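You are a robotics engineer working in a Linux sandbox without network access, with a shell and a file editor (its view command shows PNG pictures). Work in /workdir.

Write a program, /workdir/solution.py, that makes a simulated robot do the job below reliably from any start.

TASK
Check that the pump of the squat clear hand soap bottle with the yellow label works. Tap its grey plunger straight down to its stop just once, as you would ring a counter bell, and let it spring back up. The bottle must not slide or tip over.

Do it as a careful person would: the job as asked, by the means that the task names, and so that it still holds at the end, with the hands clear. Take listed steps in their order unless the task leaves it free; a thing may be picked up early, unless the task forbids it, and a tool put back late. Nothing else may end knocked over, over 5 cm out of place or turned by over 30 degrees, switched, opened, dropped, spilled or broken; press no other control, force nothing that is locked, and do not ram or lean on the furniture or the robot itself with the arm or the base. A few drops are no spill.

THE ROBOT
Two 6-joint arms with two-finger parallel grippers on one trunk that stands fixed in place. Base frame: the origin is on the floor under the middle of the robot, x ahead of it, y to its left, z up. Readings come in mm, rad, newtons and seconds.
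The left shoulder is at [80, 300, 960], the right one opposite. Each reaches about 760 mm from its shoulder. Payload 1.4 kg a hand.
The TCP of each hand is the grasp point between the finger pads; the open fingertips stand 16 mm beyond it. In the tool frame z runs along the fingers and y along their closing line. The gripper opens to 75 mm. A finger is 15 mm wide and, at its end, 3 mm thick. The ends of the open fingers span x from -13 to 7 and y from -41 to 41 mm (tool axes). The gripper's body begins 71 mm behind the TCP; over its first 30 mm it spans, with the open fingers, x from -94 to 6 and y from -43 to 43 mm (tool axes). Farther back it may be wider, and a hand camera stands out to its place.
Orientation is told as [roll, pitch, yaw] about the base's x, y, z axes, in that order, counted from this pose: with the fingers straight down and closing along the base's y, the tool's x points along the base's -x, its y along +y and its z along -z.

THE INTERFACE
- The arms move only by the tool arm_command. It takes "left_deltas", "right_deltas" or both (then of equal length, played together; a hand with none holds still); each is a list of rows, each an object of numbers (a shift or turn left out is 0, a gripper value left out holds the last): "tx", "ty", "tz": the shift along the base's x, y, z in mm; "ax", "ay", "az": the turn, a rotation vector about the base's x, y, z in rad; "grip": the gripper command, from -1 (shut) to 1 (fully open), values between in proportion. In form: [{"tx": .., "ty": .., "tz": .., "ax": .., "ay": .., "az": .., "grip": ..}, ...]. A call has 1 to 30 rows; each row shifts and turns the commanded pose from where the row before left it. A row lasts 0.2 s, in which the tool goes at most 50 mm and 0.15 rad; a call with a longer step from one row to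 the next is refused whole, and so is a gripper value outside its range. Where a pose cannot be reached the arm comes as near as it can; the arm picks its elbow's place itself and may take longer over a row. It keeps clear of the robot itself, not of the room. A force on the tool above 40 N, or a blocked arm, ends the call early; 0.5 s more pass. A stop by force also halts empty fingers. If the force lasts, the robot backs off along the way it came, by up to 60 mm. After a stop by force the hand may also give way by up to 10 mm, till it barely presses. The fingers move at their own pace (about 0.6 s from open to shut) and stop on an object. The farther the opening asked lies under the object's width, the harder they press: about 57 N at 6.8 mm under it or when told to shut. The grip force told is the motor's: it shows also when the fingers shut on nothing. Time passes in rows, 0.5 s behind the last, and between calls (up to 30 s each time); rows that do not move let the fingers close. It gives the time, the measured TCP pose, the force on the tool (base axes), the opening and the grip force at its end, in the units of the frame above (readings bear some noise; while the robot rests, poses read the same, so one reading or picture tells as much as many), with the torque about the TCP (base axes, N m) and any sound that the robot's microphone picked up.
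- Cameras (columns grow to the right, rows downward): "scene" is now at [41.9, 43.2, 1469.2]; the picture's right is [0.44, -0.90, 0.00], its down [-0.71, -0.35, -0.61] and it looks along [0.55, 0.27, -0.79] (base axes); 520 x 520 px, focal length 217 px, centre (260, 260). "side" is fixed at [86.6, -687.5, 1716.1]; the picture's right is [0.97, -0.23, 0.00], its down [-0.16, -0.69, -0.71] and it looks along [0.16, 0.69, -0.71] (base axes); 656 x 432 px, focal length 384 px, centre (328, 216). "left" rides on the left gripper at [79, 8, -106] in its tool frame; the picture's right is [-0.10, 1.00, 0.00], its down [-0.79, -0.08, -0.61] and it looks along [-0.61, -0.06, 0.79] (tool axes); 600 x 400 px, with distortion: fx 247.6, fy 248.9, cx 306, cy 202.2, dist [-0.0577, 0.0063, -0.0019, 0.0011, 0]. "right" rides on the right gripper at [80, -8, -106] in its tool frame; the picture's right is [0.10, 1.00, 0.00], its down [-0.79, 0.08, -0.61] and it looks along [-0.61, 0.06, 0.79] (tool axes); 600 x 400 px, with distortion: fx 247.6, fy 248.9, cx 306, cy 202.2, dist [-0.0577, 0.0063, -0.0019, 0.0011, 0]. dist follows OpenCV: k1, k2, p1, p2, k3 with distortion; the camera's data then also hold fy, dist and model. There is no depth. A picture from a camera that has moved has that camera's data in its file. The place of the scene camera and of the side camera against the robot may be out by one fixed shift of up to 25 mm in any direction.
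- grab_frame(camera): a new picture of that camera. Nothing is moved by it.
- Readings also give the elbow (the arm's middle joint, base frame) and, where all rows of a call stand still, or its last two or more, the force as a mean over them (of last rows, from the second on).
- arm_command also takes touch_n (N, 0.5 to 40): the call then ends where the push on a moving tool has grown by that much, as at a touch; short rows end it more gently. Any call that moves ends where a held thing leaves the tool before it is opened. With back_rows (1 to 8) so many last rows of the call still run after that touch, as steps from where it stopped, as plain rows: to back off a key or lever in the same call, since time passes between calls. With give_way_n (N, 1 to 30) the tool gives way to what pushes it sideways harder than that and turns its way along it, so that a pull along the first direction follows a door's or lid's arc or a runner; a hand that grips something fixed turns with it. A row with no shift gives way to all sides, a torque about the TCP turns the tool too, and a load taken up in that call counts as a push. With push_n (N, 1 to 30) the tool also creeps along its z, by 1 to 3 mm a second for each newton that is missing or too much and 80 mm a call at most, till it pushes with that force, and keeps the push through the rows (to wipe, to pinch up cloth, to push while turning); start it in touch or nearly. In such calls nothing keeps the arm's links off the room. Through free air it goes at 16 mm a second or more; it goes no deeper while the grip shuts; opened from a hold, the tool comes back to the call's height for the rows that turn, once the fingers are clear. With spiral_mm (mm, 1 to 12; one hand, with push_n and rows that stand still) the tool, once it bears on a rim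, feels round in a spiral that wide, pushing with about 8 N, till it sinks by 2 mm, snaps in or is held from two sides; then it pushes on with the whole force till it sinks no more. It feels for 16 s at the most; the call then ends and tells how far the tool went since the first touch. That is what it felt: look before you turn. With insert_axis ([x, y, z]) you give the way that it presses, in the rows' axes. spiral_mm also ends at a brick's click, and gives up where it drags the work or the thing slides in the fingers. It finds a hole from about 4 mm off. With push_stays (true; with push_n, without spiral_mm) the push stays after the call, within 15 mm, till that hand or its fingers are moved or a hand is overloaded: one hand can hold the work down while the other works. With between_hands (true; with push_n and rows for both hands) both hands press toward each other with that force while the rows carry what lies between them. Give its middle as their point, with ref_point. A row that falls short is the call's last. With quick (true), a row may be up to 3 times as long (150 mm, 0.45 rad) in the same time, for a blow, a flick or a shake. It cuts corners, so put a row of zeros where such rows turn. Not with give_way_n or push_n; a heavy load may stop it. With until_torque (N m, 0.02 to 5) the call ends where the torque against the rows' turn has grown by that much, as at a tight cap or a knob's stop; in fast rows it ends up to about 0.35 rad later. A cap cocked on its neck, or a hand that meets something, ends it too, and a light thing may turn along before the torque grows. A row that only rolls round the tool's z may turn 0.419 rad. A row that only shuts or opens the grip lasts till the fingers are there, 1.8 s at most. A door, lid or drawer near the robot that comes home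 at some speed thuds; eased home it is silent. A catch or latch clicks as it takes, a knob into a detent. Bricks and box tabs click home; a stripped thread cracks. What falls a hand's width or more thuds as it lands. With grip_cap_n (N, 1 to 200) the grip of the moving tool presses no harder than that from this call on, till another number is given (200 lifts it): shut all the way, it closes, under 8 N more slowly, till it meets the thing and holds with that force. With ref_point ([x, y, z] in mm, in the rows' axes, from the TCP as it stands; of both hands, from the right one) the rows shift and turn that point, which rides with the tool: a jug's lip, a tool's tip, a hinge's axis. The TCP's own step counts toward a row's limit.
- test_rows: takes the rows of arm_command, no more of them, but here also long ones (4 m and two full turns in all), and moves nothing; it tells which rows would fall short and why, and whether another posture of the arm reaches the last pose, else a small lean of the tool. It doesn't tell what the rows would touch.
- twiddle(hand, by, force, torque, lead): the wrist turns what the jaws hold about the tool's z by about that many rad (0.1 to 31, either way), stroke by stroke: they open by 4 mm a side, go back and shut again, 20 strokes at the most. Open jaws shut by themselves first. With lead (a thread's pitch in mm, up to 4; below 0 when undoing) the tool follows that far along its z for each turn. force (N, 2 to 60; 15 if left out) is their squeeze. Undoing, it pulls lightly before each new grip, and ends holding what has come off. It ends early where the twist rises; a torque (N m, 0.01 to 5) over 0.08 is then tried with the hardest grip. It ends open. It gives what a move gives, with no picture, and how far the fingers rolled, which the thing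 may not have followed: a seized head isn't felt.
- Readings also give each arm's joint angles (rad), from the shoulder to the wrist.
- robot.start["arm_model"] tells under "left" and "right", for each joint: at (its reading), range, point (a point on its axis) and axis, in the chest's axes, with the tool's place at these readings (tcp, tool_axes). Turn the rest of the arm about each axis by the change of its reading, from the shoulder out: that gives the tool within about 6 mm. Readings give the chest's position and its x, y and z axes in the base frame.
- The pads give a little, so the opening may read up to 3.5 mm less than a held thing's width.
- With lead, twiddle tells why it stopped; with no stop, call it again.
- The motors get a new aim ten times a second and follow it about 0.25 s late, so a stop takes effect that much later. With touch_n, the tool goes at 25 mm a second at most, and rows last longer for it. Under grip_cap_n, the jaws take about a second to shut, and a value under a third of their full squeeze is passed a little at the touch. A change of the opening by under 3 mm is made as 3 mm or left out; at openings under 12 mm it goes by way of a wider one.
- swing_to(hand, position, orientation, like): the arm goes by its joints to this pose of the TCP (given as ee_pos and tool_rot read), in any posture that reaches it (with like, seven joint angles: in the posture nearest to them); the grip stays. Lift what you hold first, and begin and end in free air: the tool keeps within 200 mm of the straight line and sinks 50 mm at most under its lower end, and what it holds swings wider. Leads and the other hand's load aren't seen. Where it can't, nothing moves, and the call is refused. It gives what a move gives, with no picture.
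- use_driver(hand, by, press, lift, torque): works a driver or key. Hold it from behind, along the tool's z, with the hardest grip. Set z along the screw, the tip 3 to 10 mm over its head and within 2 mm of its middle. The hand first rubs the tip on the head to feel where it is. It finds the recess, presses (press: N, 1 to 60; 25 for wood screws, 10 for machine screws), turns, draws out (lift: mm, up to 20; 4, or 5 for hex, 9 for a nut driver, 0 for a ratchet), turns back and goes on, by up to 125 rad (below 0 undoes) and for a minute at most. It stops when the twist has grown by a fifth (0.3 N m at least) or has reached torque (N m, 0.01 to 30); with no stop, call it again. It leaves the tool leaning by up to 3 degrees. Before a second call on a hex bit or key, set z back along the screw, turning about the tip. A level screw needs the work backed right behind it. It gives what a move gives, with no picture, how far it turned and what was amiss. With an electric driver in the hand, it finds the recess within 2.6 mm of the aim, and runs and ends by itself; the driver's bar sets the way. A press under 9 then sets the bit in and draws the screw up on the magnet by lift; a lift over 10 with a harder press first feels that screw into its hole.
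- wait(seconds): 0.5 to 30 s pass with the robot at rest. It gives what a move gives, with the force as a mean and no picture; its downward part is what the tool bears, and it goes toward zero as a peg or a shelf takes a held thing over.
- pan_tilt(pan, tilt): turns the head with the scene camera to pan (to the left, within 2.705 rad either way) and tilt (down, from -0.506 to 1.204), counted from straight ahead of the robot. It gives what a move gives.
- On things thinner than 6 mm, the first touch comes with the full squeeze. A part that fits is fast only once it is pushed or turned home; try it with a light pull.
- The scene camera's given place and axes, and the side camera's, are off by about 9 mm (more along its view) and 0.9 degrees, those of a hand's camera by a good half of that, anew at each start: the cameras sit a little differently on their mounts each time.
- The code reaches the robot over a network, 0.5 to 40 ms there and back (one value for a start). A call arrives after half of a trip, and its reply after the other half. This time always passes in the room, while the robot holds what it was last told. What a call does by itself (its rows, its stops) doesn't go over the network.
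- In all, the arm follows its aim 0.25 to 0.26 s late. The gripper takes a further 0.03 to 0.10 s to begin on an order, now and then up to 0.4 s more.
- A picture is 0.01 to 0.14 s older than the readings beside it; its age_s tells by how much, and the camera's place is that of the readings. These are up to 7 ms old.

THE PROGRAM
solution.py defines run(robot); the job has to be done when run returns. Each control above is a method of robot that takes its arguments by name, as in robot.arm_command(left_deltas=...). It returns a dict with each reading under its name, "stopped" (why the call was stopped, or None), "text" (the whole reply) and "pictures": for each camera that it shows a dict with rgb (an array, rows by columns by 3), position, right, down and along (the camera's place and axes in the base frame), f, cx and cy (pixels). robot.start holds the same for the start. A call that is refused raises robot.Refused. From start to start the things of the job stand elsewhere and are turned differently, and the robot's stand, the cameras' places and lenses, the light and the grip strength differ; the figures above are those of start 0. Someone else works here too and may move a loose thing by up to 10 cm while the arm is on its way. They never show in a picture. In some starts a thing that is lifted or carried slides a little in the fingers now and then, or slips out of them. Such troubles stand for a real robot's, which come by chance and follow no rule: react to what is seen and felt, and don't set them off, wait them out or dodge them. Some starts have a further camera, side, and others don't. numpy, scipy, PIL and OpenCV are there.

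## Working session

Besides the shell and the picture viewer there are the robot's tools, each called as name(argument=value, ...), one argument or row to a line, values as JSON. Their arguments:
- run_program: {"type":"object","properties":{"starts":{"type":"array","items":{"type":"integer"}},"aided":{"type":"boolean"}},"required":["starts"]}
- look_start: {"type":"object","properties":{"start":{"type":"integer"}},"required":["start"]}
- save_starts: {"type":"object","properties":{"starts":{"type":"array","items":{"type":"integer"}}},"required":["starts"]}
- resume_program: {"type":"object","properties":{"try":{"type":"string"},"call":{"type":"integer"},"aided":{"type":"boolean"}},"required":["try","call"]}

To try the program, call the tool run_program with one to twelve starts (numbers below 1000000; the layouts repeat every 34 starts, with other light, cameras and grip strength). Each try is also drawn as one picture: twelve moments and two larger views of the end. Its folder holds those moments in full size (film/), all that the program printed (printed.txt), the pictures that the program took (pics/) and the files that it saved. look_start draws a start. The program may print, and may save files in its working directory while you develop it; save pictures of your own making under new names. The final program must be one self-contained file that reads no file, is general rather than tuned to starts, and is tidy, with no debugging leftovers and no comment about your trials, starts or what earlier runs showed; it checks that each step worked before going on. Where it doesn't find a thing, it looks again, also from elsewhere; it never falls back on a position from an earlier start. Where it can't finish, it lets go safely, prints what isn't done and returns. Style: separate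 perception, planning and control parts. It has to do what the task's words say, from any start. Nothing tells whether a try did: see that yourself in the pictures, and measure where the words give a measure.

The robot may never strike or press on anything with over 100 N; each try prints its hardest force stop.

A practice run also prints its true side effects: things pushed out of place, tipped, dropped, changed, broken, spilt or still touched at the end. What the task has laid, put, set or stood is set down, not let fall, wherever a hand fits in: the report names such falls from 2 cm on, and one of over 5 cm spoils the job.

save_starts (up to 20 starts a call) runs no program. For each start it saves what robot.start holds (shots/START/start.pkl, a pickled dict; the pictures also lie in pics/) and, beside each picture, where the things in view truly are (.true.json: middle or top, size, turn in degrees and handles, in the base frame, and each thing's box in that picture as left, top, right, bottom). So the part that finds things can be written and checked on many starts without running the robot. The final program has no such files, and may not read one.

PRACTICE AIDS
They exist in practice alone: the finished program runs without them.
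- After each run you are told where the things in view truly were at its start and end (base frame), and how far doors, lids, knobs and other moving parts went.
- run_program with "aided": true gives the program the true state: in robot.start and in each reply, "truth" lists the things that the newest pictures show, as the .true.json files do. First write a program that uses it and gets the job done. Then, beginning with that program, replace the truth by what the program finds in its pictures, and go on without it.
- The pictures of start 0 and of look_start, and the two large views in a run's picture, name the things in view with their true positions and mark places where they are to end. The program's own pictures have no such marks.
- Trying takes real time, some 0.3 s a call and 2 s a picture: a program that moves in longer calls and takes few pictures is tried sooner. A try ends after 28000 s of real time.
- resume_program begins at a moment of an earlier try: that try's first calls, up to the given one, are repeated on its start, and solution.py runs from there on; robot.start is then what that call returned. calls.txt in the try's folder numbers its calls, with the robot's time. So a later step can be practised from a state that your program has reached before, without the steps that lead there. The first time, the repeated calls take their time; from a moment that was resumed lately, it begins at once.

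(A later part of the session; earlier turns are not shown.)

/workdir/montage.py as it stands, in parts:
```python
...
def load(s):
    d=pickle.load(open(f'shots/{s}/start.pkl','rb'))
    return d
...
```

View /workdir/view/scenes.png

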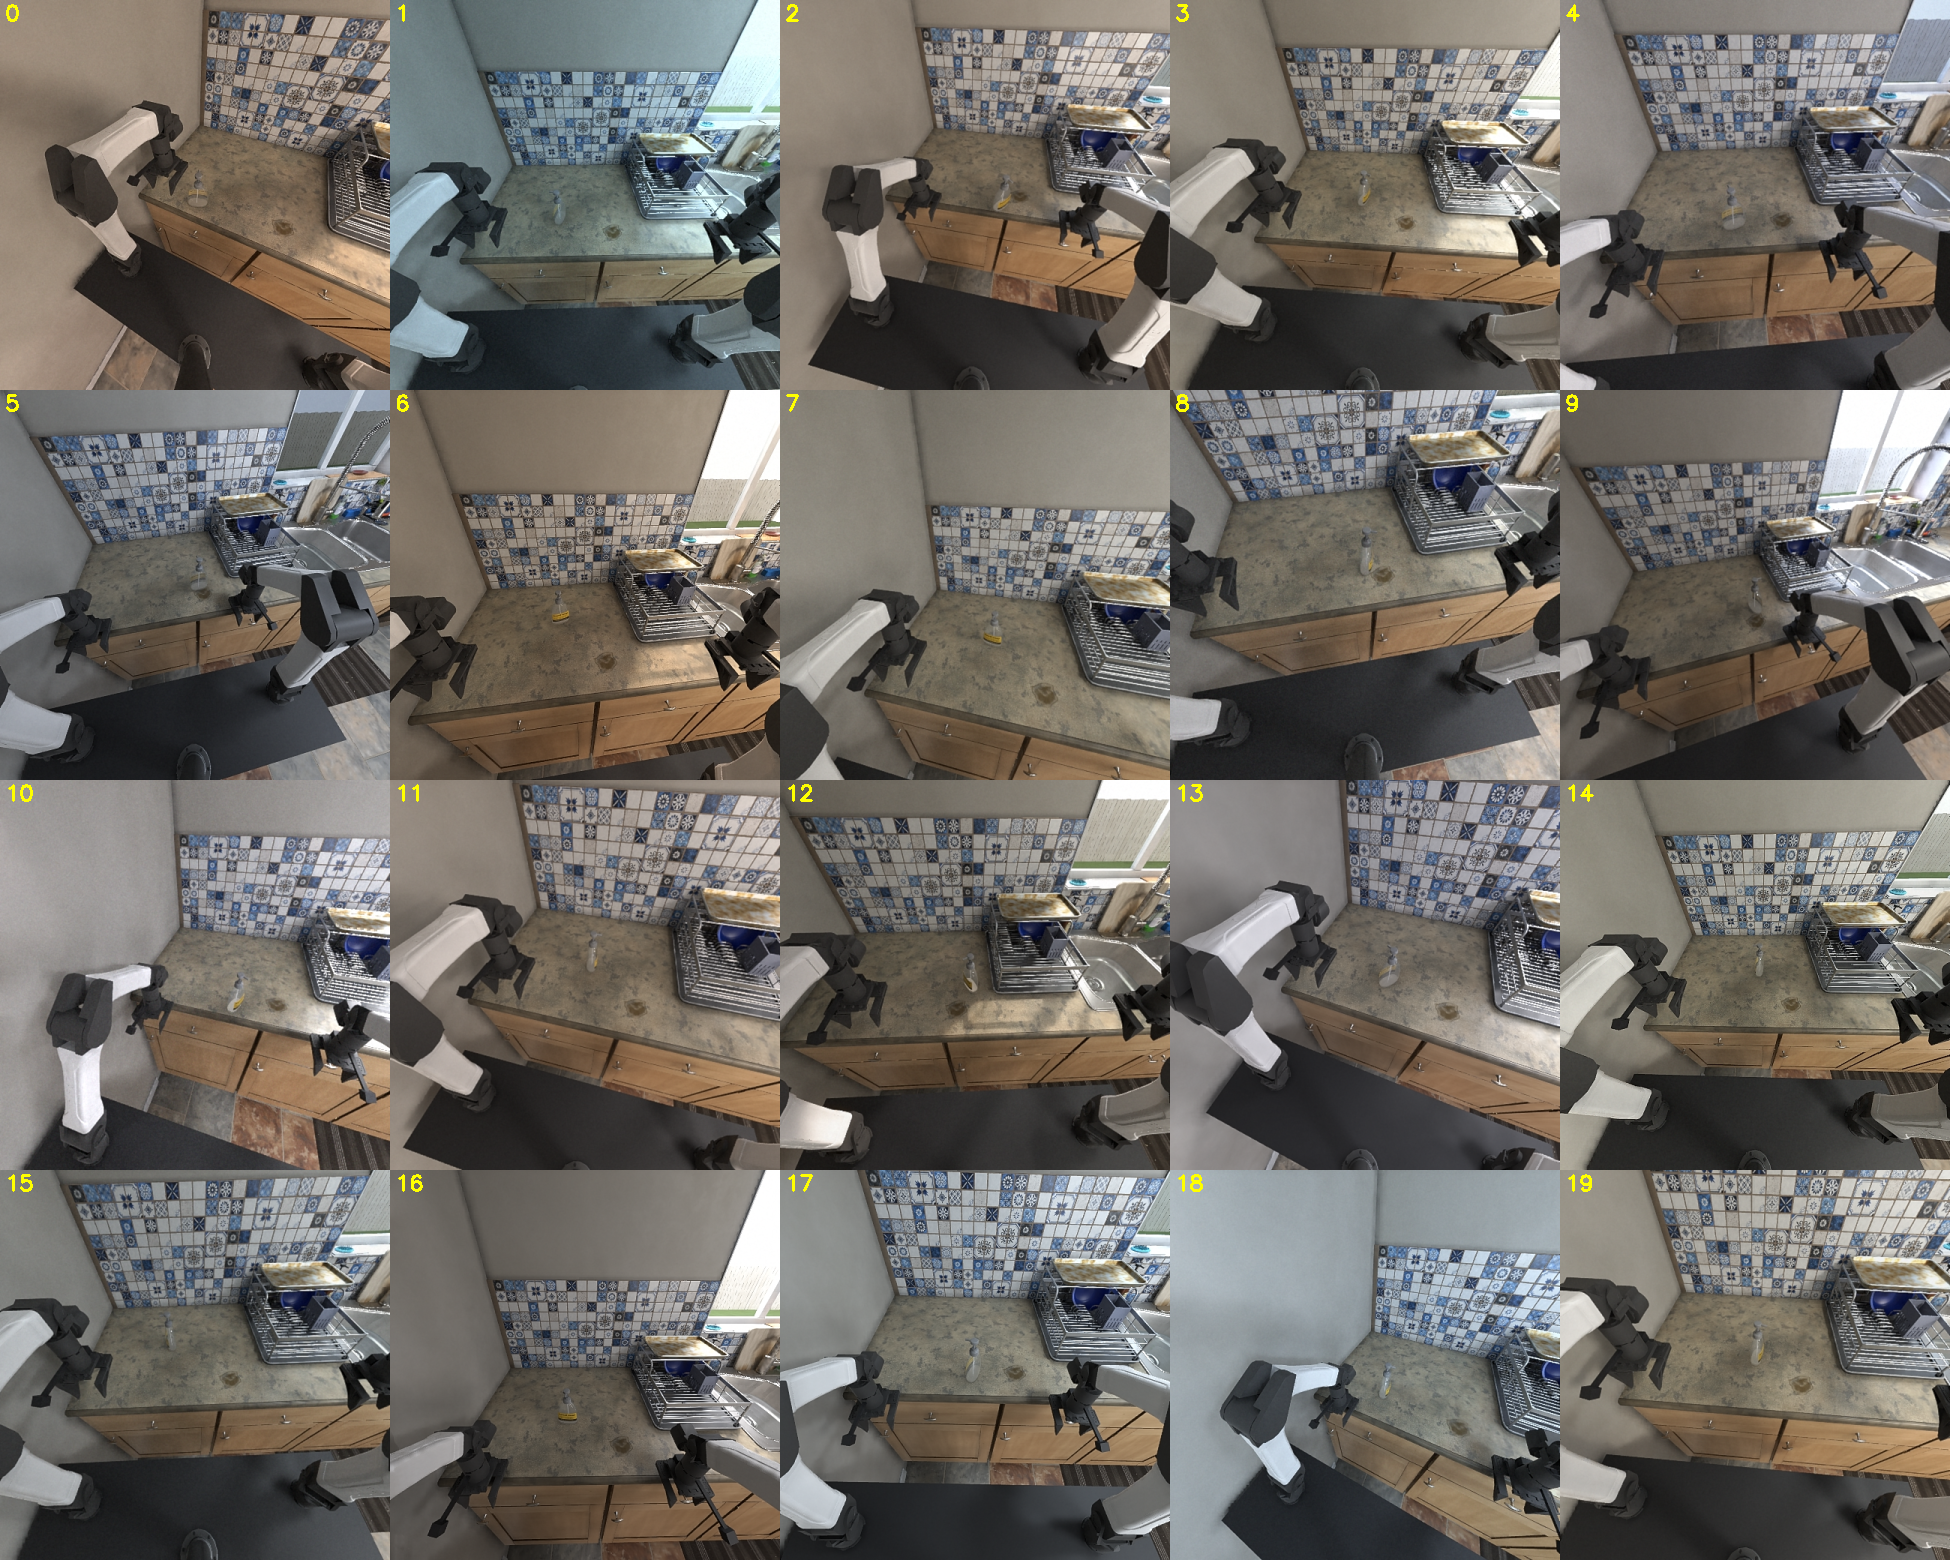

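View /workdir/view/crops.png

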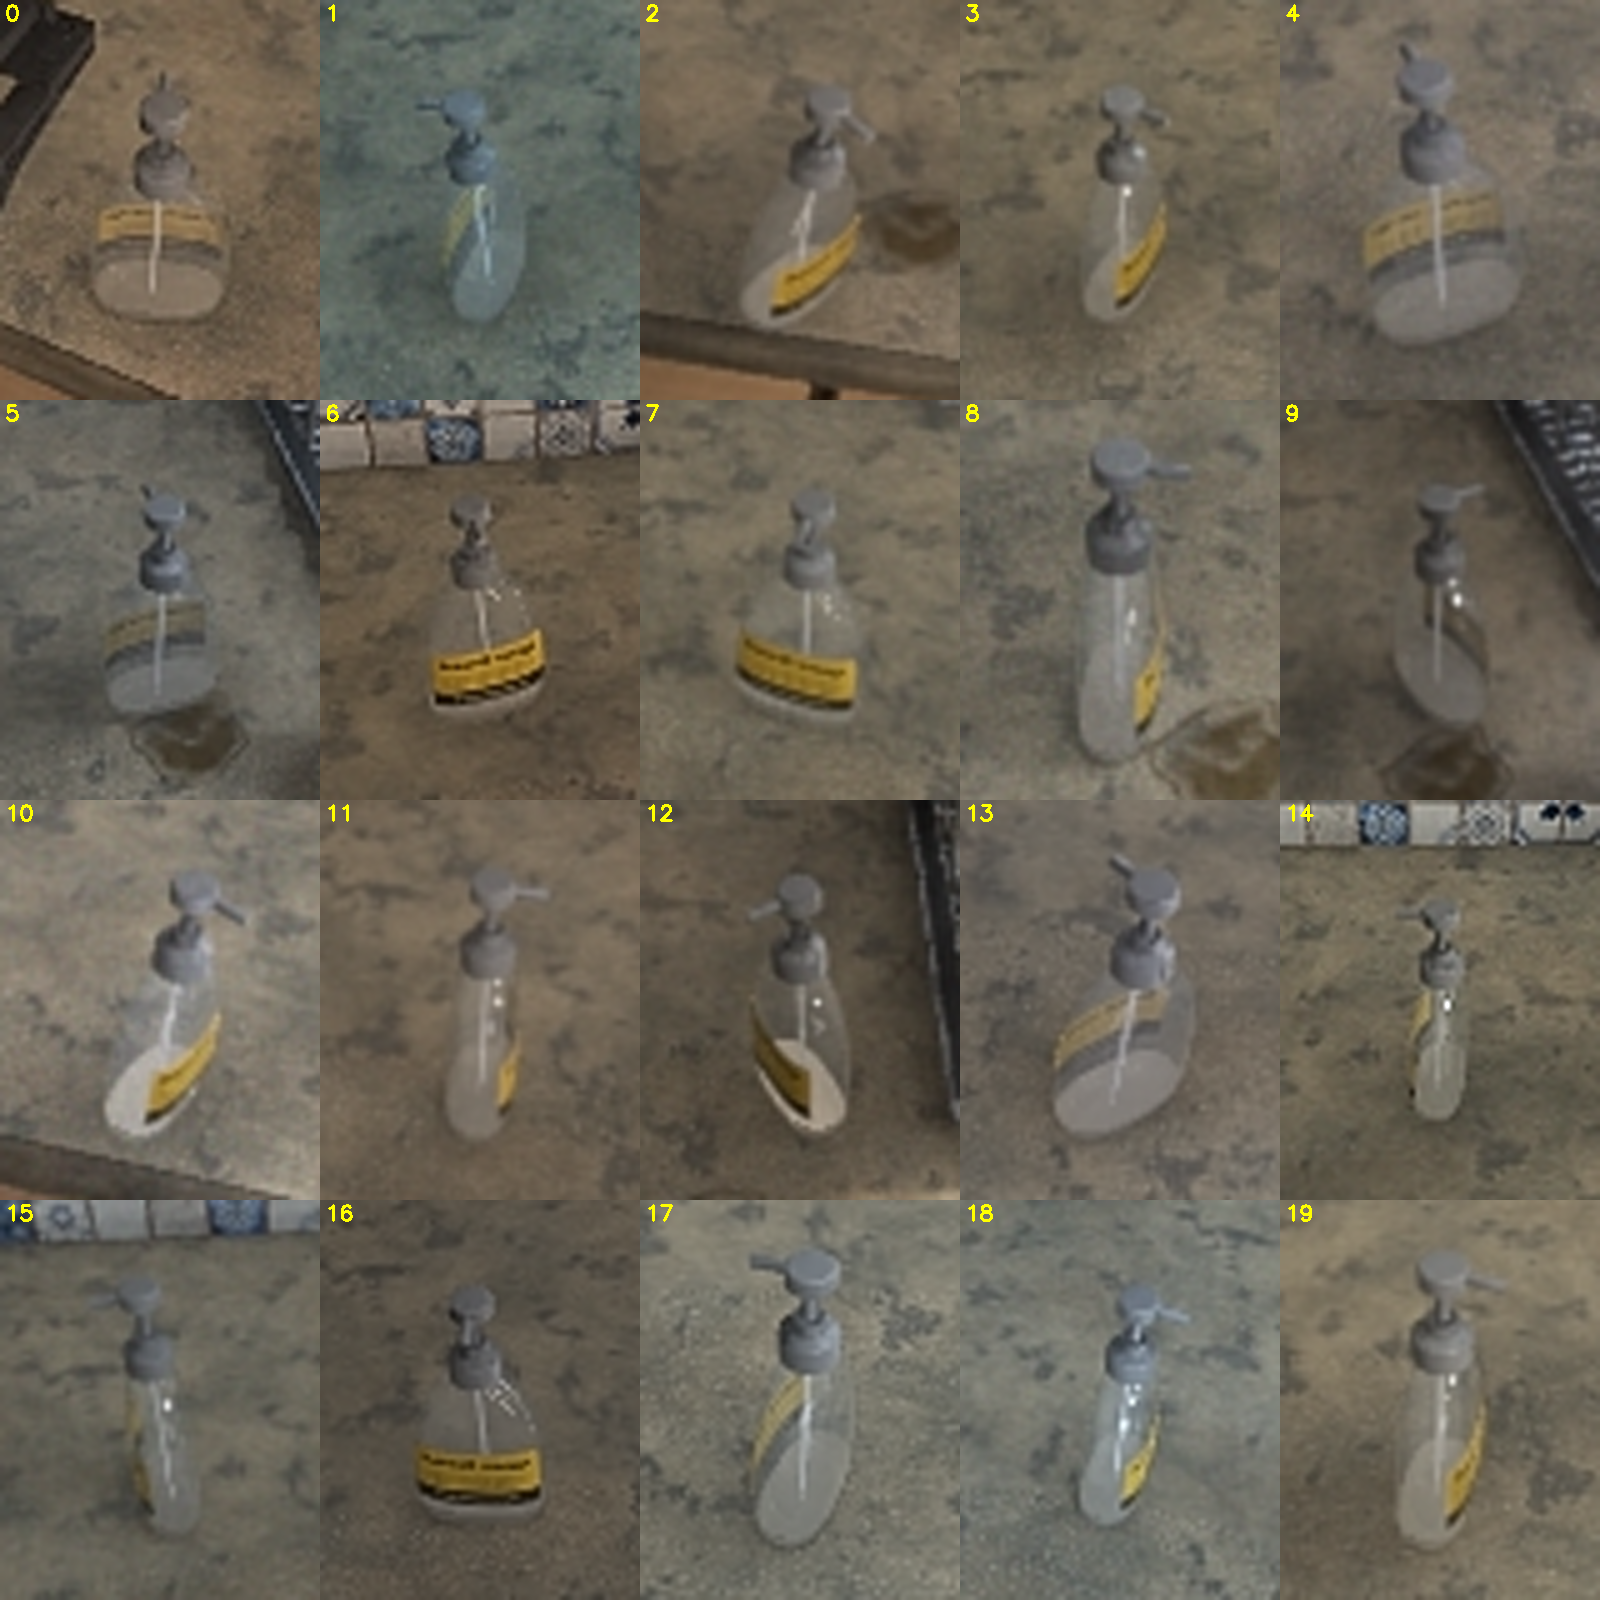

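```bash
cd /workdir; cat > common.py <<'E'
import numpy as np, pickle, time
from scipy.spatial.transform import Rotation as Rot
R0=np.diag([-1.,1,-1])
def pose(r,h): return np.array(r[h+'_ee_pos'],float), Rot.from_euler('xyz',r[h+'_tool_rot']).as_matrix()@R0
def toolR(heading,dip,roll=0.):
    return (Rot.from_euler('z',heading)*Rot.from_euler('y',-(np.pi/2-dip))).as_matrix()@R0@Rot.from_euler('z',roll).as_matrix()
def rows_between(p0,Ra,p1,Rb,step=40.,turn=0.12,grip=None):
    d=p1-p0; w=Rot.from_matrix(Rb@Ra.T).as_rotvec()
    n=max(1,int(np.ceil(max(np.linalg.norm(d)/step,np.linalg.norm(w)/turn))))
    row=dict(zip(('tx','ty','tz','ax','ay','az'),map(float,np.r_[d,w]/n)))
    if grip is not None: row['grip']=grip
    return [dict(row) for _ in range(n)]
class Arm:
    def __init__(s,robot,h):
        s.robot=robot; s.h=h; s.last=robot.start; s.p,s.R=pose(robot.start,h); s.log=[]
    def send(s,rows,**kw):
        r=s.robot.arm_command(**{s.h+'_deltas':rows},**kw); s.last=r
        for x in rows:
            s.p=s.p+np.array([x.get(k,0) for k in('tx','ty','tz')]); s.R=Rot.from_rotvec([x.get(k,0) for k in('ax','ay','az')]).as_matrix()@s.R
        p,R=pose(r,s.h)
        pump=[t for t in r.get('truth',[]) if 'pump' in t['name']]
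        print(s.h,'t',r['clock'],'cmd',s.p.round(1),'err',(p-s.p).round(1),'rot',np.degrees(Rot.from_matrix(R@s.R.T).as_rotvec()).round(1),'F',r[s.h+'_ft_force'],'q',r[s.h+'_joint angles'],r['stopped'],[(t['now'],t['handles']) for t in pump])
        return r
    def go(s,p,R=None,**kw):
        R=s.R if R is None else R
        rows=rows_between(s.p,s.R,np.array(p,float),R,**kw)
        for i in range(0,len(rows),30): r=s.send(rows[i:i+30])
        return r
E
cat > e1.py <<'E'
def run(robot):
    st=robot.start
    top=np.array([t for t in st['truth'] if 'pump' in t['name']][0]['handles'][0])
    a=Arm(robot,'left'); b=Arm(robot,'right')
    sh=np.array([60,300.])
    d=top[:2]-sh; hd=np.arctan2(d[1],d[0]); u=np.array([np.cos(hd),np.sin(hd),0])
    r=a.go([a.p[0],a.p[1],1100])
    print(r['text']); print(list(r), list(r['pictures']))
    R=toolR(hd,np.radians(20))
    p=np.r_[sh,0]+u*330; p[2]=1200
    print(robot.test_rows(left_deltas=rows_between(a.p,a.R,p,R)))
    a.go(p,R)
    a.go(top-u*100+[0,0,60])
    robot.grab_frame(camera='left')
    a.go(top+[0,0,60],grip=-1)
    robot.grab_frame(camera='left')
    a.go(top+[0,0,35])
    r=robot.grab_frame(camera='left'); print(r['text'])
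    b.go([b.p[0],b.p[1],1100])
    dd=top[:2]-np.array([60,-300.]); h2=np.arctan2(dd[1],dd[0]); u2=np.array([np.cos(h2),np.sin(h2),0])
    b.go(np.array([60,-300,1150.])+u2*330,toolR(h2,np.radians(45)))
    b.go(top-u2*140+[0,0,-10],toolR(h2,np.radians(35)))
    robot.grab_frame(camera='right');robot.grab_frame(camera='scene');robot.grab_frame(camera='side')
    a.go(a.p)
    for i in range(14):
        r=a.go(a.p+[0,0,-5])
        if r['stopped']: break
    print(r['text'])
    robot.grab_frame(camera='right');robot.grab_frame(camera='left')
    a.go(top+[0,0,60])
    robot.grab_frame(camera='right')
E
cat common.py e1.py > solution.py
```

```text
(no output)
```

run_program(
  starts=[1],
  aided=true,
)

```text
start 1: the program ran to its end; ended at 24 s after 34 calls; force stops 0; side effects: clear pump is still touched; picture: runs/002_start1/film.png
truly, at the start (base frame, mm): grey hand soap pump middle [500.0, 87.0, 1074.0], slid to -0.0 (shut 0.0, open 12.0); hand soap bottle middle [499.0, 85.0, 980.0], turned 165.0 degrees; odds drawer middle [507.0, 174.0, 748.0], slid to 0.0 (shut 0.0, open 400.0); utensil drawer middle [507.0, -373.0, 748.0], slid to 0.0 (shut 0.0, open 400.0)
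truly, at the end (base frame, mm): grey hand soap pump middle [502.0, 67.0, 1076.0], slid to -0.0 (shut 0.0, open 12.0); hand soap bottle middle [497.0, 80.0, 983.0], turned 157.0 degrees; odds drawer middle [507.0, 174.0, 748.0], slid to 0.0 (shut 0.0, open 400.0)
truly, parts that move: grey hand soap pump slides from 0 (shut) to 12 (open) mm: -0 at the start, -0 to -0 on the way, -0 at the end; odds drawer slides from 0 (shut) to 400 (open) mm: 0 at the start, 0 to 0 on the way, 0 at the end; utensil drawer slides from 0 (shut) to 400 (open) mm: 0 at the start, 0 to 0 on the way, 0 at the end
0, 58.0, 1086.0]])]
left t 17.3 cmd [ 499.   85. 1084.] err [ 10.   -4.2 -20.5] rot [-3.7 -7.   0.1] F [-0.6, -0.1, 5.7] q [0.454, 0.04, 0.0, 2.039, -0.297, 1.573, 0.005] None [(-0.0, [[517.0, 57.0, 1086.0]])]
left t 18.1 cmd [ 499.   85. 1079.] err [ 11.1  -5.1 -15.6] rot [-4.2 -8.   0.2] F [-1.3, 0.4, 5.4] q [0.456, 0.044, 0.0, 2.054, -0.335, 1.573, 0.005] None [(-0.0, [[519.0, 56.0, 1086.0]])]
left t 18.8 cmd [ 499.   85. 1074.] err [ 12.9  -6.2 -10.7] rot [-4.5 -8.7  0.2] F [0.3, 1.3, 6.2] q [0.456, 0.051, 0.0, 2.059, -0.36, 1.574, 0.003] None [(-0.0, [[521.0, 55.0, 1086.0]])]
left t 19.5 cmd [ 499.   85. 1069.] err [13.8 -7.4 -6. ] rot [-4.9 -9.5  0.1] F [0.3, 0.3, 8.0] q [0.457, 0.056, 0.0, 2.072, -0.393, 1.574, 0.005] None [(-0.0, [[523.0, 54.0, 1085.0]])]
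left t 20.3 cmd [ 499.   85. 1064.] err [14.7 -7.5 -1.1] rot [ -5.3 -10.3   0.2] F [-0.6, 1.4, 7.1] q [0.456, 0.059, 0.0, 2.084, -0.426, 1.574, 0.005] None [(-0.0, [[524.0, 53.0, 1085.0]])]
left t 21.0 cmd [ 499.   85. 1059.] err [16.4 -8.1  3.8] rot [ -5.7 -11.2   0.2] F [0.4, -0.2, 7.6] q [0.457, 0.066, 0.0, 2.094, -0.461, 1.574, 0.005] None [(-0.0, [[526.0, 52.0, 1085.0]])]
left t 21.7 cmd [ 499.   85. 1054.] err [17.3 -8.5  8.3] rot [ -6.1 -12.    0.3] F [0.1, 0.3, 8.3] q [0.456, 0.072, 0.0, 2.105, -0.489, 1.573, 0.005] None [(-0.0, [[528.0, 51.0, 1085.0]])]
left t 22.5 cmd [ 499.   85. 1049.] err [19.1 -9.6 13.1] rot [ -6.6 -12.9   0.1] F [0.9, 0.3, 9.4] q [0.456, 0.08, 0.0, 2.114, -0.527, 1.574, 0.005] None [(-0.0, [[530.0, 50.0, 1085.0]])]
clock: 22.5
left_ee_pos: [518.1, 75.4, 1062.1]
left_tool_rot: [-0.046, -1.475, -0.408]
left_ft_force: [0.9, 0.3, 9.4]
left_moment: [0.02, 0.11, 0.0]
left_opening: 0.0
left_grasp_force: 37.4
left_joint angles: [0.456, 0.08, 0.0, 2.114, -0.527, 1.574, 0.005]
left_elbow: [97.0, 282.1, 1223.1]
right_ee_pos: [392.9, -8.1, 1010.6]
right_tool_rot: [-0.005, -0.967, 0.721]
right_ft_force: [0.4, -0.2, 1.0]
right_moment: [-0.06, 0.02, 0.03]
right_opening: 75.0
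right_grasp_force: 0.1
right_joint angles: [0.723, 0.003, 0.0, 1.969, 0.202, 1.578, 0.002]
right_elbow: [76.0, -286.2, 1224.1]
left joints allow a turn about the tool's z of: [2.094, -2.094]
chest position: [-0.1, 0.1, 960.1]
chest axes: [[1.0, 0.0, 0.0001], [0.0, 1.0, 0.0], [-0.0001, 0.0, 1.0]]
head pan, tilt: [-0.012, 0.756]
left t 23.7 cmd [ 499.   85. 1144.] err [  0.6  -0.3 -77.7] rot [0.4 1.1 0.2] F [-0.5, 0.6, -4.9] q [0.456, 0.042, 0.0, 1.888, 0.01, 1.573, 0.003] None [(-0.0, [[502.0, 63.0, 1085.0]])]
```

```bash
cd /workdir; ls runs/002_start1 runs/002_start1/pics | head -80; head -c 7000 runs/002_start1/printed.txt; cat runs/002_start1/calls.txt | head -20
```

```text
runs/002_start1:
calls.txt
film
film.png
pics
printed.txt
solution.py

runs/002_start1/pics:
000_left.json
000_left.png
000_right.json
000_right.png
000_scene.json
000_scene.png
000_side.json
000_side.png
005_left.json
005_left.png
008_left.json
008_left.png
010_left.json
010_left.png
015_right.json
015_right.png
016_scene.json
016_scene.png
017_side.json
017_side.png
035_right.json
035_right.png
036_left.json
036_left.png
038_right.json
038_right.png
left t 0.8 cmd [ 306.1  298.7 1100. ] err [ -0.3   0.  -66.5] rot [0.  0.1 0. ] F [-1.2, 0.9, -0.4] q [0.0, 0.084, 0.0, 1.525, 1.531, 1.562, -0.005] None [(-0.0, [[499.0, 85.0, 1084.0]])]
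clock: 0.8
left_ee_pos: [305.8, 298.7, 1033.5]
left_tool_rot: [-0.009, -0.003, -0.006]
left_ft_force: [-1.2, 0.9, -0.4]
left_moment: [-0.03, -0.05, -0.01]
left_opening: 75.0
left_grasp_force: 0.1
left_joint angles: [0.0, 0.084, 0.0, 1.525, 1.531, 1.562, -0.005]
left_elbow: [102.0, 300.1, 1223.0]
left hand out of reach, approached as far as the arm can: row 1 (row 1: joint 4 at its end (1 is at the shoulder); short by 32.0 mm and 0.0 rad)
right_ee_pos: [237.8, -462.4, 1034.5]
right_tool_rot: [-0.005, -0.003, -0.004]
right_ft_force: [0.3, -0.1, -0.8]
right_moment: [0.01, 0.03, 0.0]
right_opening: 75.0
right_grasp_force: 0.0
right_joint angles: [-0.63, 0.024, 0.0, 1.583, 1.527, 1.574, -0.628]
right_elbow: [81.0, -315.1, 1224.1]
left joints allow a turn about the tool's z of: [2.094, -2.094]
chest position: [0.0, 0.1, 960.1]
chest axes: [[1.0, 0.0, 0.0], [0.0, 1.0, 0.0], [0.0, 0.0, 1.0]]
head pan, tilt: [-0.012, 0.756]
['stopped', 'text', 'clock', 'left_ee_pos', 'left_tool_rot', 'left_ft_force', 'left_moment', 'left_opening', 'left_grasp_force', 'left_joint angles', 'left_elbow', 'left hand out of reach, approached as far as the arm can', 'right_ee_pos', 'right_tool_rot', 'right_ft_force', 'right_moment', 'right_opening', 'right_grasp_force', 'right_joint angles', 'right_elbow', "left joints allow a turn about the tool's z of", 'chest position', 'chest axes', 'head pan, tilt', 'truth', 'pictures'] []
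{'stopped': None, 'text': 'every row is in reach', 'every row is in reach': '', 'truth': [{'name': 'grey hand soap pump', 'centre': [500.0, 87.0, 1074.0], 'handles': [[499.0, 85.0, 1084.0]], 'moves': 'slides', 'axis': [0.0, 0.0, -1.0], 'now': -0.0, 'shut_open': [0.0, 12.0]}, {'name': 'hand soap bottle', 'centre': [499.0, 85.0, 980.0], 'size': [82.0, 42.0, 141.0], 'yaw': 165.0, 'tilt': 0, 'foot_top_z': [910.0, 1051.0]}, {'name': 'odds drawer', 'centre': [507.0, 174.0, 748.0], 'handles': [[294.0, 174.0, 768.0]], 'moves': 'slides', 'axis': [-1.0, 0.0, 0.0], 'now': 0.0, 'shut_open': [0.0, 400.0]}, {'name': 'utensil drawer', 'centre': [507.0, -373.0, 748.0], 'handles': [[294.0, -373.0, 768.0]], 'moves': 'slides', 'axis': [-1.0, 0.0, 0.0], 'now': 0.0, 'shut_open': [0.0, 400.0]}], 'pictures': {}}
left t 3.5 cmd [ 356.4  154.9 1200. ] err [  0.9  -0.3 -65.2] rot [-0.1  0.4  0.1] F [3.8, 1.2, 4.2] q [0.454, -0.559, 0.0, 2.065, 0.417, 1.571, 0.005] None [(-0.0, [[499.0, 85.0, 1084.0]])]
left t 4.7 cmd [ 409.2  129.  1144. ] err [  0.1   1.2 -60.6] rot [-0.5 -0.4  0.2] F [-0.3, 0.7, 3.4] q [0.45, -0.372, 0.0, 2.187, 0.096, 1.567, 0.005] None [(-0.0, [[499.0, 85.0, 1084.0]])]
left t 5.8 cmd [ 499.   85. 1144.] err [ -2.9   1.  -66.2] rot [-0.3 -0.   0.1] F [-5.4, 3.4, -4.0] q [0.457, 0.014, 0.0, 1.888, 0.016, 1.573, 0.005] None [(-0.0, [[519.0, 73.0, 1086.0]])]
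left t 6.6 cmd [ 499.   85. 1119.] err [  1.4  -1.2 -52. ] rot [-1.  -1.6  0.1] F [-0.4, 0.2, 4.0] q [0.457, 0.026, 0.0, 1.948, -0.087, 1.573, 0.005] None [(-0.0, [[508.0, 65.0, 1085.0]])]
taken
right t 7.4 cmd [ 237.7 -462.5 1100. ] err [ -0.1   0.3 -65.4] rot [0. 0. 0.] F [-1.9, 0.6, -1.5] q [-0.63, 0.024, 0.0, 1.583, 1.529, 1.574, -0.628] None [(-0.0, [[508.0, 65.0, 1085.0]])]
right t 9.9 cmd [ 308.1  -82.4 1150. ] err [ -2.1  -2.  -66.7] rot [-0.3  0.2 -0.1] F [-1.7, -3.6, -4.8] q [0.721, -0.279, 0.0, 1.803, 0.836, 1.574, 0.0] None [(-0.0, [[508.0, 65.0, 1085.0]])]
right t 11.3 cmd [ 393.7   -7.3 1074. ] err [ -0.3  -0.8 -60.7] rot [ 0.1 -0.4 -0.3] F [-2.0, -1.2, -0.2] q [0.721, 0.003, 0.0, 1.958, 0.213, 1.578, 0.002] None [(-0.0, [[507.0, 65.0, 1085.0]])]
left t 12.1 cmd [ 499.   85. 1119.] err [  1.4  -1.3 -52.3] rot [-1.  -1.6  0.1] F [0.4, 0.4, 3.1] q [0.457, 0.026, 0.0, 1.948, -0.087, 1.573, 0.005] None [(-0.0, [[507.0, 65.0, 1085.0]])]
left t 12.9 cmd [ 499.   85. 1114.] err [  2.3  -1.4 -48.1] rot [-1.5 -2.5  0.1] F [2.6, -0.6, 4.9] q [0.456, 0.026, 0.0, 1.965, -0.122, 1.573, 0.005] None [(-0.0, [[507.0, 63.0, 1085.0]])]
left t 13.6 cmd [ 499.   85. 1109.] err [  3.2  -2.  -44.6] rot [-1.8 -3.2  0.1] F [-0.6, 0.3, 3.8] q [0.457, 0.028, 0.0, 1.979, -0.15, 1.573, 0.005] None [(-0.0, [[507.0, 62.0, 1085.0]])]
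left t 14.4 cmd [ 499.   85. 1104.] err [  4.7  -2.8 -39.6] rot [-2.1 -3.8  0.1] F [0.2, -0.4, 3.6] q [0.457, 0.031, 0.0, 1.988, -0.175, 1.573, 0.005] None [(-0.0, [[510.0, 61.0, 1085.0]])]
left t 15.1 cmd [ 499.   85. 1099.] err [  6.5  -3.  -34.7] rot [-2.5 -4.7  0.2] F [1.1, -0.3, 4.9] q [0.456, 0.033, 0.0, 2.002, -0.208, 1.573, 0.005] None [(-0.0, [[512.0, 60.0, 1086.0]])]
left t 15.8 cmd [ 499.   85. 1094.] err [  6.9  -3.5 -30.1] rot [-2.9 -5.4  0.1] F [-0.1, 0.3, 4.5] q [0.456, 0.033, 0.0, 2.016, -0.236, 1.573, 0.005] None [(-0.0, [[513.0, 59.0, 1086.0]])]
left t 16.6 cmd [ 499.   85. 1089.] err [  9.   -3.7 -25.3] rot [-3.3 -6.2  0.1] F [0.2, 0.4, 4.3] q [0.454, 0.038, 0.0, 2.026, -0.267, 1.573, 0.005] None [(-0.0, [[515.0, 58.0, 1086.0]])]
left t 17.3 cmd [ 499.   85. 1084.] err [ 10.   -4.2 -20.5] rot [-3.7 -7.   0.1] F [-0.6, -0.1, 5.7] q [0.454, 0.04, 0.0, 2.039, -0.297, 1.573, 0.005] None [(-0.0, [[517.0, 57.0, 1086.0]])]
left t 18.1 cmd [ 499.   85. 1079.] err [ 11.1  -5.1 -15.6] rot [-4.2 -8.   0.2] F [-1.3, 0.4, 5.4] q [0.456, 0.044, 0.0, 2.054, -0.335, 1.573, 0.005] None [(-0.0, [[519.0, 56.0, 1086.0]])]
left t 18.8 cmd [ 499.   85. 1074.] err [ 12.9  -6.2 -10.7] rot [-4.5 -8.7  0.2] F [0.3, 1.3, 6.2] q [0.456, 0.051, 0.0, 2.059, -0.36, 1.574, 0.003] None [(-0.0, [[521.0, 55.0, 1086.0]])]
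left t 19.5 cmd [ 499.   85. 1069.] err [13.8 -7.4 -6. ] rot [-4.9 -9.5  0.1] F [0.3, 0.3, 8.0] q [0.457, 0.056, 0.0, 2.072, -0.393, 1.574, 0.005] None [(-0.0, [[523.0, 54.0, 1085.0]])]
left t 20.3 cmd [ 499.   85. 1064.] err [14.7 -7.5 -1.1] rot [ -5.3 -10.3   0.2] F [-0.6, 1.4, 7.1] q [0.456, 0.059, 0.0, 2.084, -0.426, 1.574, 0.005] None [(-0.0, [[524.0, 53.0, 1085.0]])]
left t 21.0 cmd [ 499.   85. 1059.] err [16.4 -8.1  3.8] rot [ -5.7 -11.2   0.2] F [0.4, -0.2, 7.6] q [0.457, 0.066, 0.0, 2.094, -0.461, 1.574, 0.005] None [(-0.0, [[526.0, 52.0, 1085.0]])]
left t 21.7 cmd [ 499.   85. 1054.] err [17.3 -8.5  8.3] rot [ -6.1 -12.    0.3] F [0.1, 0.3, 8.3] q [0.456, 0.072, 0.0, 2.105, -0.489, 1.573, 0.005] None [(-0.0, [[528.0, 51.0, 1085.0]])]
left t 22.5 cmd [ 499.   85. 1049.] err [19.1 -9.6 13.1] rot [ -6.6 -12.9   0.1] F [0.9, 0.3, 9.4] q [0.456, 0.08, 0.0, 2.114, -0.527, 1.574, 0.005] None [(-0.0, [[530.0, 50.0, 1085.0]])]
clock: 22.5
left_ee_pos: [518.1, 75.4, 1062.1]
left_tool_rot: [-0.046, -1.475, -0.408]
left_ft_force: [0.9, 0.3, 9.4]
left_moment: [0.02, 0.11, 0.0]
left_opening: 0.0
left_grasp_force: 37.4
left_joint angles: [0.456, 0.08, 0.0, 2.114, -0.527, 1.574, 0.005]
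left_elbow: [97.0, 282.1, 1223.1]
right_ee_pos: [392.9, -8.1, 1010.6]
right_tool_rot: [-0.005, -0.967, 0.721]
right_ft_force: [0.4, -0.2, 1.0]
right_momen1 0.8 s arm_command
2 0.8 s test_rows
3 3.5 s arm_command
4 4.7 s arm_command
5 4.7 s grab_frame
6 5.8 s arm_command
7 5.9 s grab_frame
8 6.6 s arm_command
9 6.7 s grab_frame
10 7.4 s arm_command
11 9.9 s arm_command
12 11.3 s arm_command
13 11.3 s grab_frame
14 11.3 s grab_frame
15 11.4 s grab_frame
16 12.1 s arm_command
17 12.9 s arm_command
18 13.6 s arm_command
19 14.4 s arm_command
20 15.1 s arm_command
```

View /workdir/runs/002_start1/film.png

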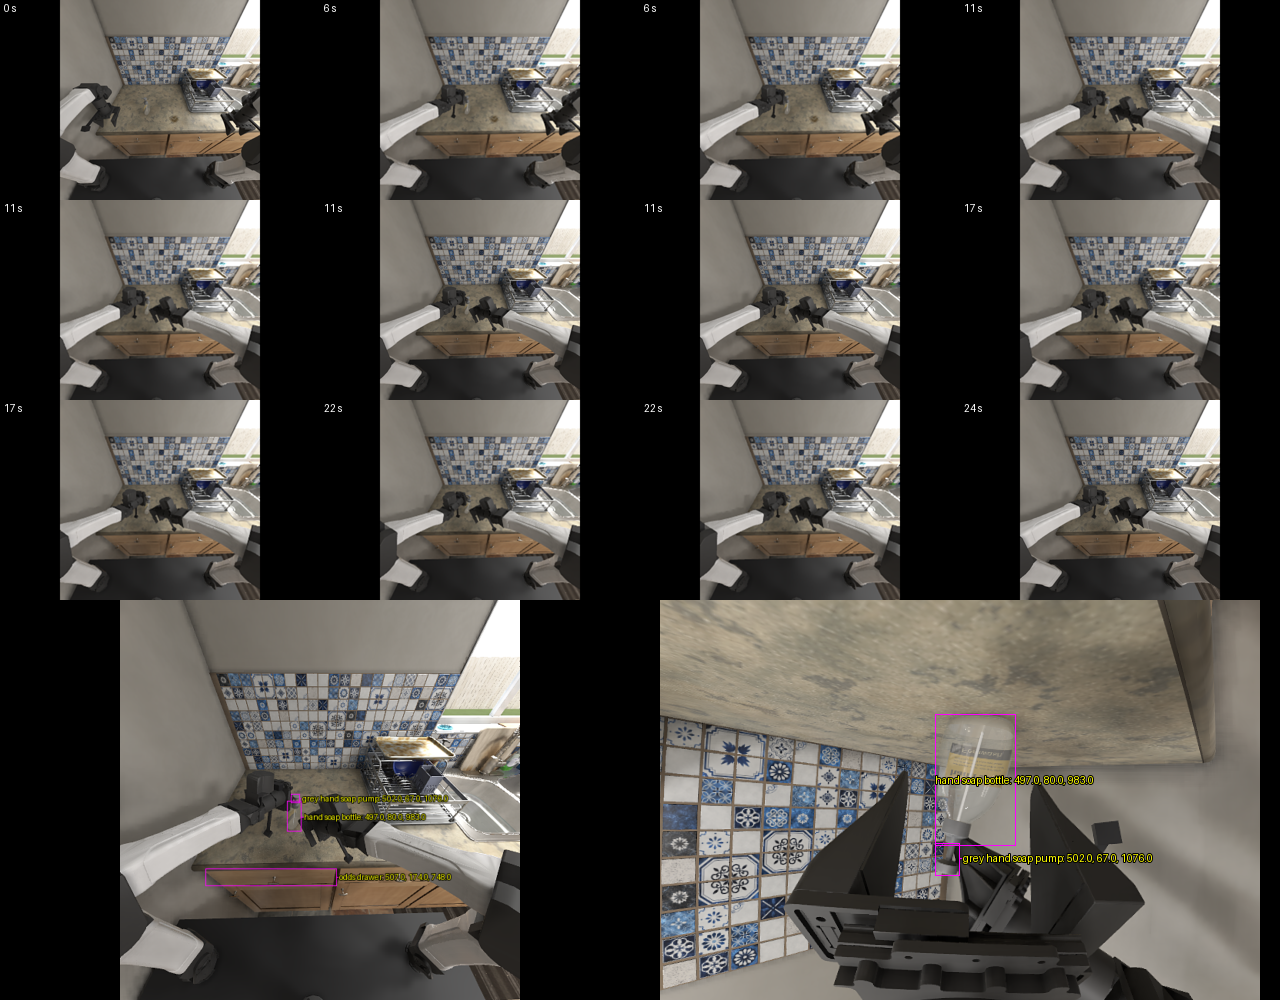

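```bash
cd /workdir; cat > mont.py <<'E'
import sys, cv2, numpy as np
out=sys.argv[1]; n=int(sys.argv[2]); ims=[cv2.imread(f) for f in sys.argv[3:]]
H=max(i.shape[0] for i in ims); W=max(i.shape[1] for i in ims)
l=[]
for f,i in zip(sys.argv[3:],ims):
    c=np.zeros((H,W,3),np.uint8); c[:i.shape[0],:i.shape[1]]=i; cv2.putText(c,'/'.join(f.split('/')[-3::2]),(5,15),0,0.5,(0,255,255),1); l.append(c)
while len(l)%n: l.append(np.zeros((H,W,3),np.uint8))
cv2.imwrite(out,np.vstack([np.hstack(l[i:i+n]) for i in range(0,len(l),n)]))
E
P=runs/002_start1/pics; python3 mont.py view/a.png 3 $P/005_left.png $P/008_left.png $P/010_left.png $P/015_right.png $P/035_right.png $P/017_side.png
```

```text
(no output)
```

View /workdir/view/a.png

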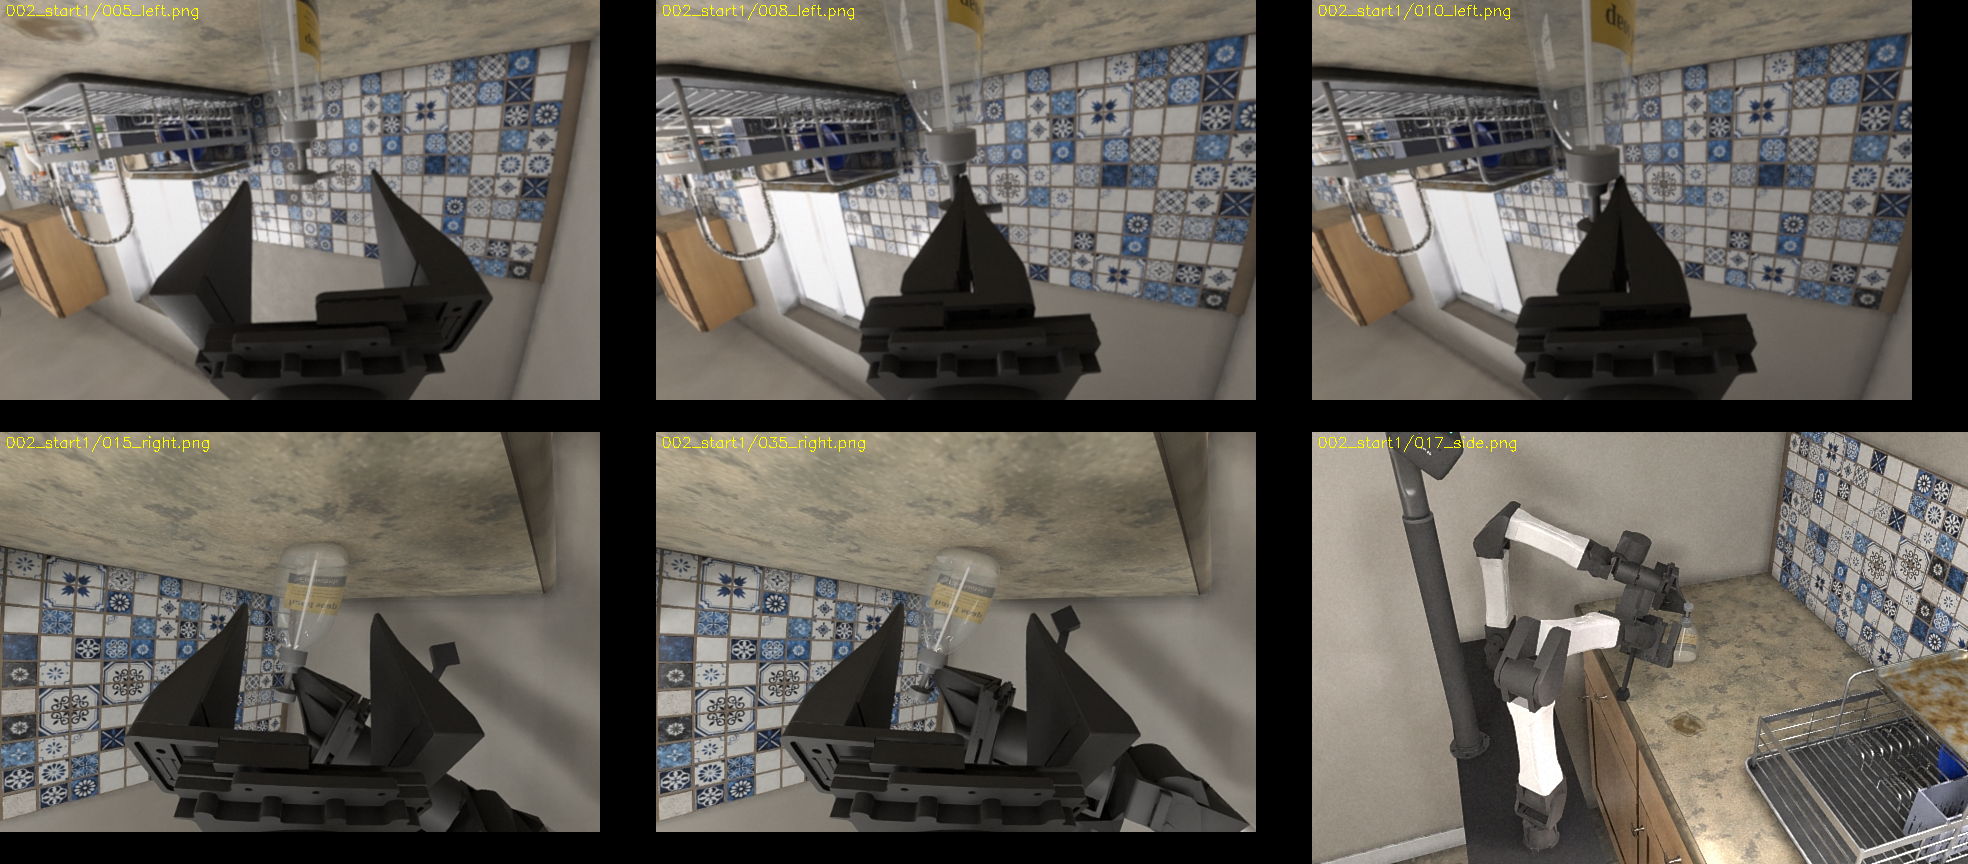

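```bash
cd /workdir; cat > chk.py <<'E'
from common import *
import cv2
np.set_printoptions(suppress=True,precision=3,linewidth=200)
cr=[]
for s in range(20):
    d=pickle.load(open(f'shots/{s}/start.pkl','rb'))
    for h in ('left','right'):
        p,R=pose(d,h); c=d['pictures'][h]
        if h=='left' or s<3: print(s,h,R.T@(c['position']-p),R.T@c['along'],R.T@c['right'],c['f'],c['fy'],c['cx'],c['cy'],c['dist'],c['rgb'].shape)
    im=d['pictures']['left']['rgb'][130:400,120:520,::-1].copy(); cv2.putText(im,str(s),(5,20),0,0.7,(0,255,255),2); cr.append(im)
def grid(l,n): return np.vstack([np.hstack(l[i:i+n]) for i in range(0,len(l),n)])
cv2.imwrite('view/a.png',grid(cr,4))
E
python3 chk.py
```

```text
0 left [  79.795    6.776 -106.31 ] [-0.608 -0.059  0.791] [-0.096  0.995 -0.001] 247.6 248.9 306.0 202.2 [-0.058  0.006 -0.002  0.001  0.   ] (400, 600, 3)
0 right [  79.697   -7.008 -105.789] [-0.608  0.06   0.791] [ 0.098  0.995 -0.   ] 247.6 248.9 306.0 202.2 [-0.058  0.006 -0.002  0.001  0.   ] (400, 600, 3)
1 left [  80.618    6.757 -106.27 ] [-0.609 -0.059  0.791] [-0.097  0.995 -0.001] 247.6 248.9 306.0 202.2 [-0.058  0.006 -0.002  0.001  0.   ] (400, 600, 3)
1 right [  79.661   -6.448 -105.509] [-0.609  0.059  0.791] [0.098 0.995 0.001] 247.6 248.9 306.0 202.2 [-0.058  0.006 -0.002  0.001  0.   ] (400, 600, 3)
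2 left [  79.772    6.694 -106.51 ] [-0.609 -0.059  0.791] [-0.095  0.995  0.001] 247.6 248.9 306.0 202.2 [-0.058  0.006 -0.002  0.001  0.   ] (400, 600, 3)
2 right [  79.818   -7.229 -105.826] [-0.609  0.06   0.791] [0.099 0.995 0.001] 247.6 248.9 306.0 202.2 [-0.058  0.006 -0.002  0.001  0.   ] (400, 600, 3)
3 left [  79.658    7.638 -105.531] [-0.61 -0.06  0.79] [-0.098  0.995  0.   ] 247.6 248.9 306.0 202.2 [-0.058  0.006 -0.002  0.001  0.   ] (400, 600, 3)
4 left [  80.637    7.802 -106.467] [-0.61 -0.06  0.79] [-0.097  0.995  0.   ] 247.6 248.9 306.0 202.2 [-0.058  0.006 -0.002  0.001  0.   ] (400, 600, 3)
5 left [  79.748    6.622 -106.1  ] [-0.607 -0.061  0.792] [-0.098  0.995  0.002] 247.6 248.9 306.0 202.2 [-0.058  0.006 -0.002  0.001  0.   ] (400, 600, 3)
6 left [  80.313    7.299 -106.539] [-0.608 -0.059  0.792] [-0.097  0.995  0.   ] 247.6 248.9 306.0 202.2 [-0.058  0.006 -0.002  0.001  0.   ] (400, 600, 3)
7 left [  78.363    7.625 -106.132] [-0.61  -0.059  0.791] [-0.098  0.995 -0.002] 247.6 248.9 306.0 202.2 [-0.058  0.006 -0.002  0.001  0.   ] (400, 600, 3)
8 left [  80.579    8.047 -106.52 ] [-0.608 -0.059  0.792] [-0.098  0.995 -0.001] 247.6 248.9 306.0 202.2 [-0.058  0.006 -0.002  0.001  0.   ] (400, 600, 3)
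9 left [  77.73     7.214 -105.504] [-0.609 -0.06   0.791] [-0.099  0.995 -0.001] 247.6 248.9 306.0 202.2 [-0.058  0.006 -0.002  0.001  0.   ] (400, 600, 3)
10 left [  78.668    8.259 -106.525] [-0.608 -0.061  0.792] [-0.099  0.995  0.002] 247.6 248.9 306.0 202.2 [-0.058  0.006 -0.002  0.001  0.   ] (400, 600, 3)
11 left [  78.247    6.826 -106.324] [-0.608 -0.059  0.792] [-0.096  0.995  0.   ] 247.6 248.9 306.0 202.2 [-0.058  0.006 -0.002  0.001  0.   ] (400, 600, 3)
12 left [  80.4      8.732 -106.358] [-0.611 -0.058  0.79 ] [-0.096  0.995 -0.001] 247.6 248.9 306.0 202.2 [-0.058  0.006 -0.002  0.001  0.   ] (400, 600, 3)
13 left [  78.502    6.848 -106.148] [-0.607 -0.059  0.792] [-0.098  0.995 -0.001] 247.6 248.9 306.0 202.2 [-0.058  0.006 -0.002  0.001  0.   ] (400, 600, 3)
14 left [  78.334    7.308 -106.395] [-0.609 -0.062  0.791] [-0.098  0.995  0.002] 247.6 248.9 306.0 202.2 [-0.058  0.006 -0.002  0.001  0.   ] (400, 600, 3)
15 left [  80.832    7.186 -106.577] [-0.609 -0.059  0.791] [-0.097  0.995 -0.001] 247.6 248.9 306.0 202.2 [-0.058  0.006 -0.002  0.001  0.   ] (400, 600, 3)
16 left [  78.324    7.679 -106.424] [-0.61  -0.059  0.791] [-0.098  0.995 -0.001] 247.6 248.9 306.0 202.2 [-0.058  0.006 -0.002  0.001  0.   ] (400, 600, 3)
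17 left [  80.156    8.841 -106.648] [-0.61  -0.059  0.79 ] [-0.097  0.995 -0.001] 247.6 248.9 306.0 202.2 [-0.058  0.006 -0.002  0.001  0.   ] (400, 600, 3)
18 left [  80.674    7.121 -106.392] [-0.609 -0.061  0.791] [-0.099  0.995 -0.   ] 247.6 248.9 306.0 202.2 [-0.058  0.006 -0.002  0.001  0.   ] (400, 600, 3)
19 left [  79.511    6.187 -106.559] [-0.609 -0.061  0.791] [-0.098  0.995  0.001] 247.6 248.9 306.0 202.2 [-0.058  0.006 -0.002  0.001  0.   ] (400, 600, 3)
```

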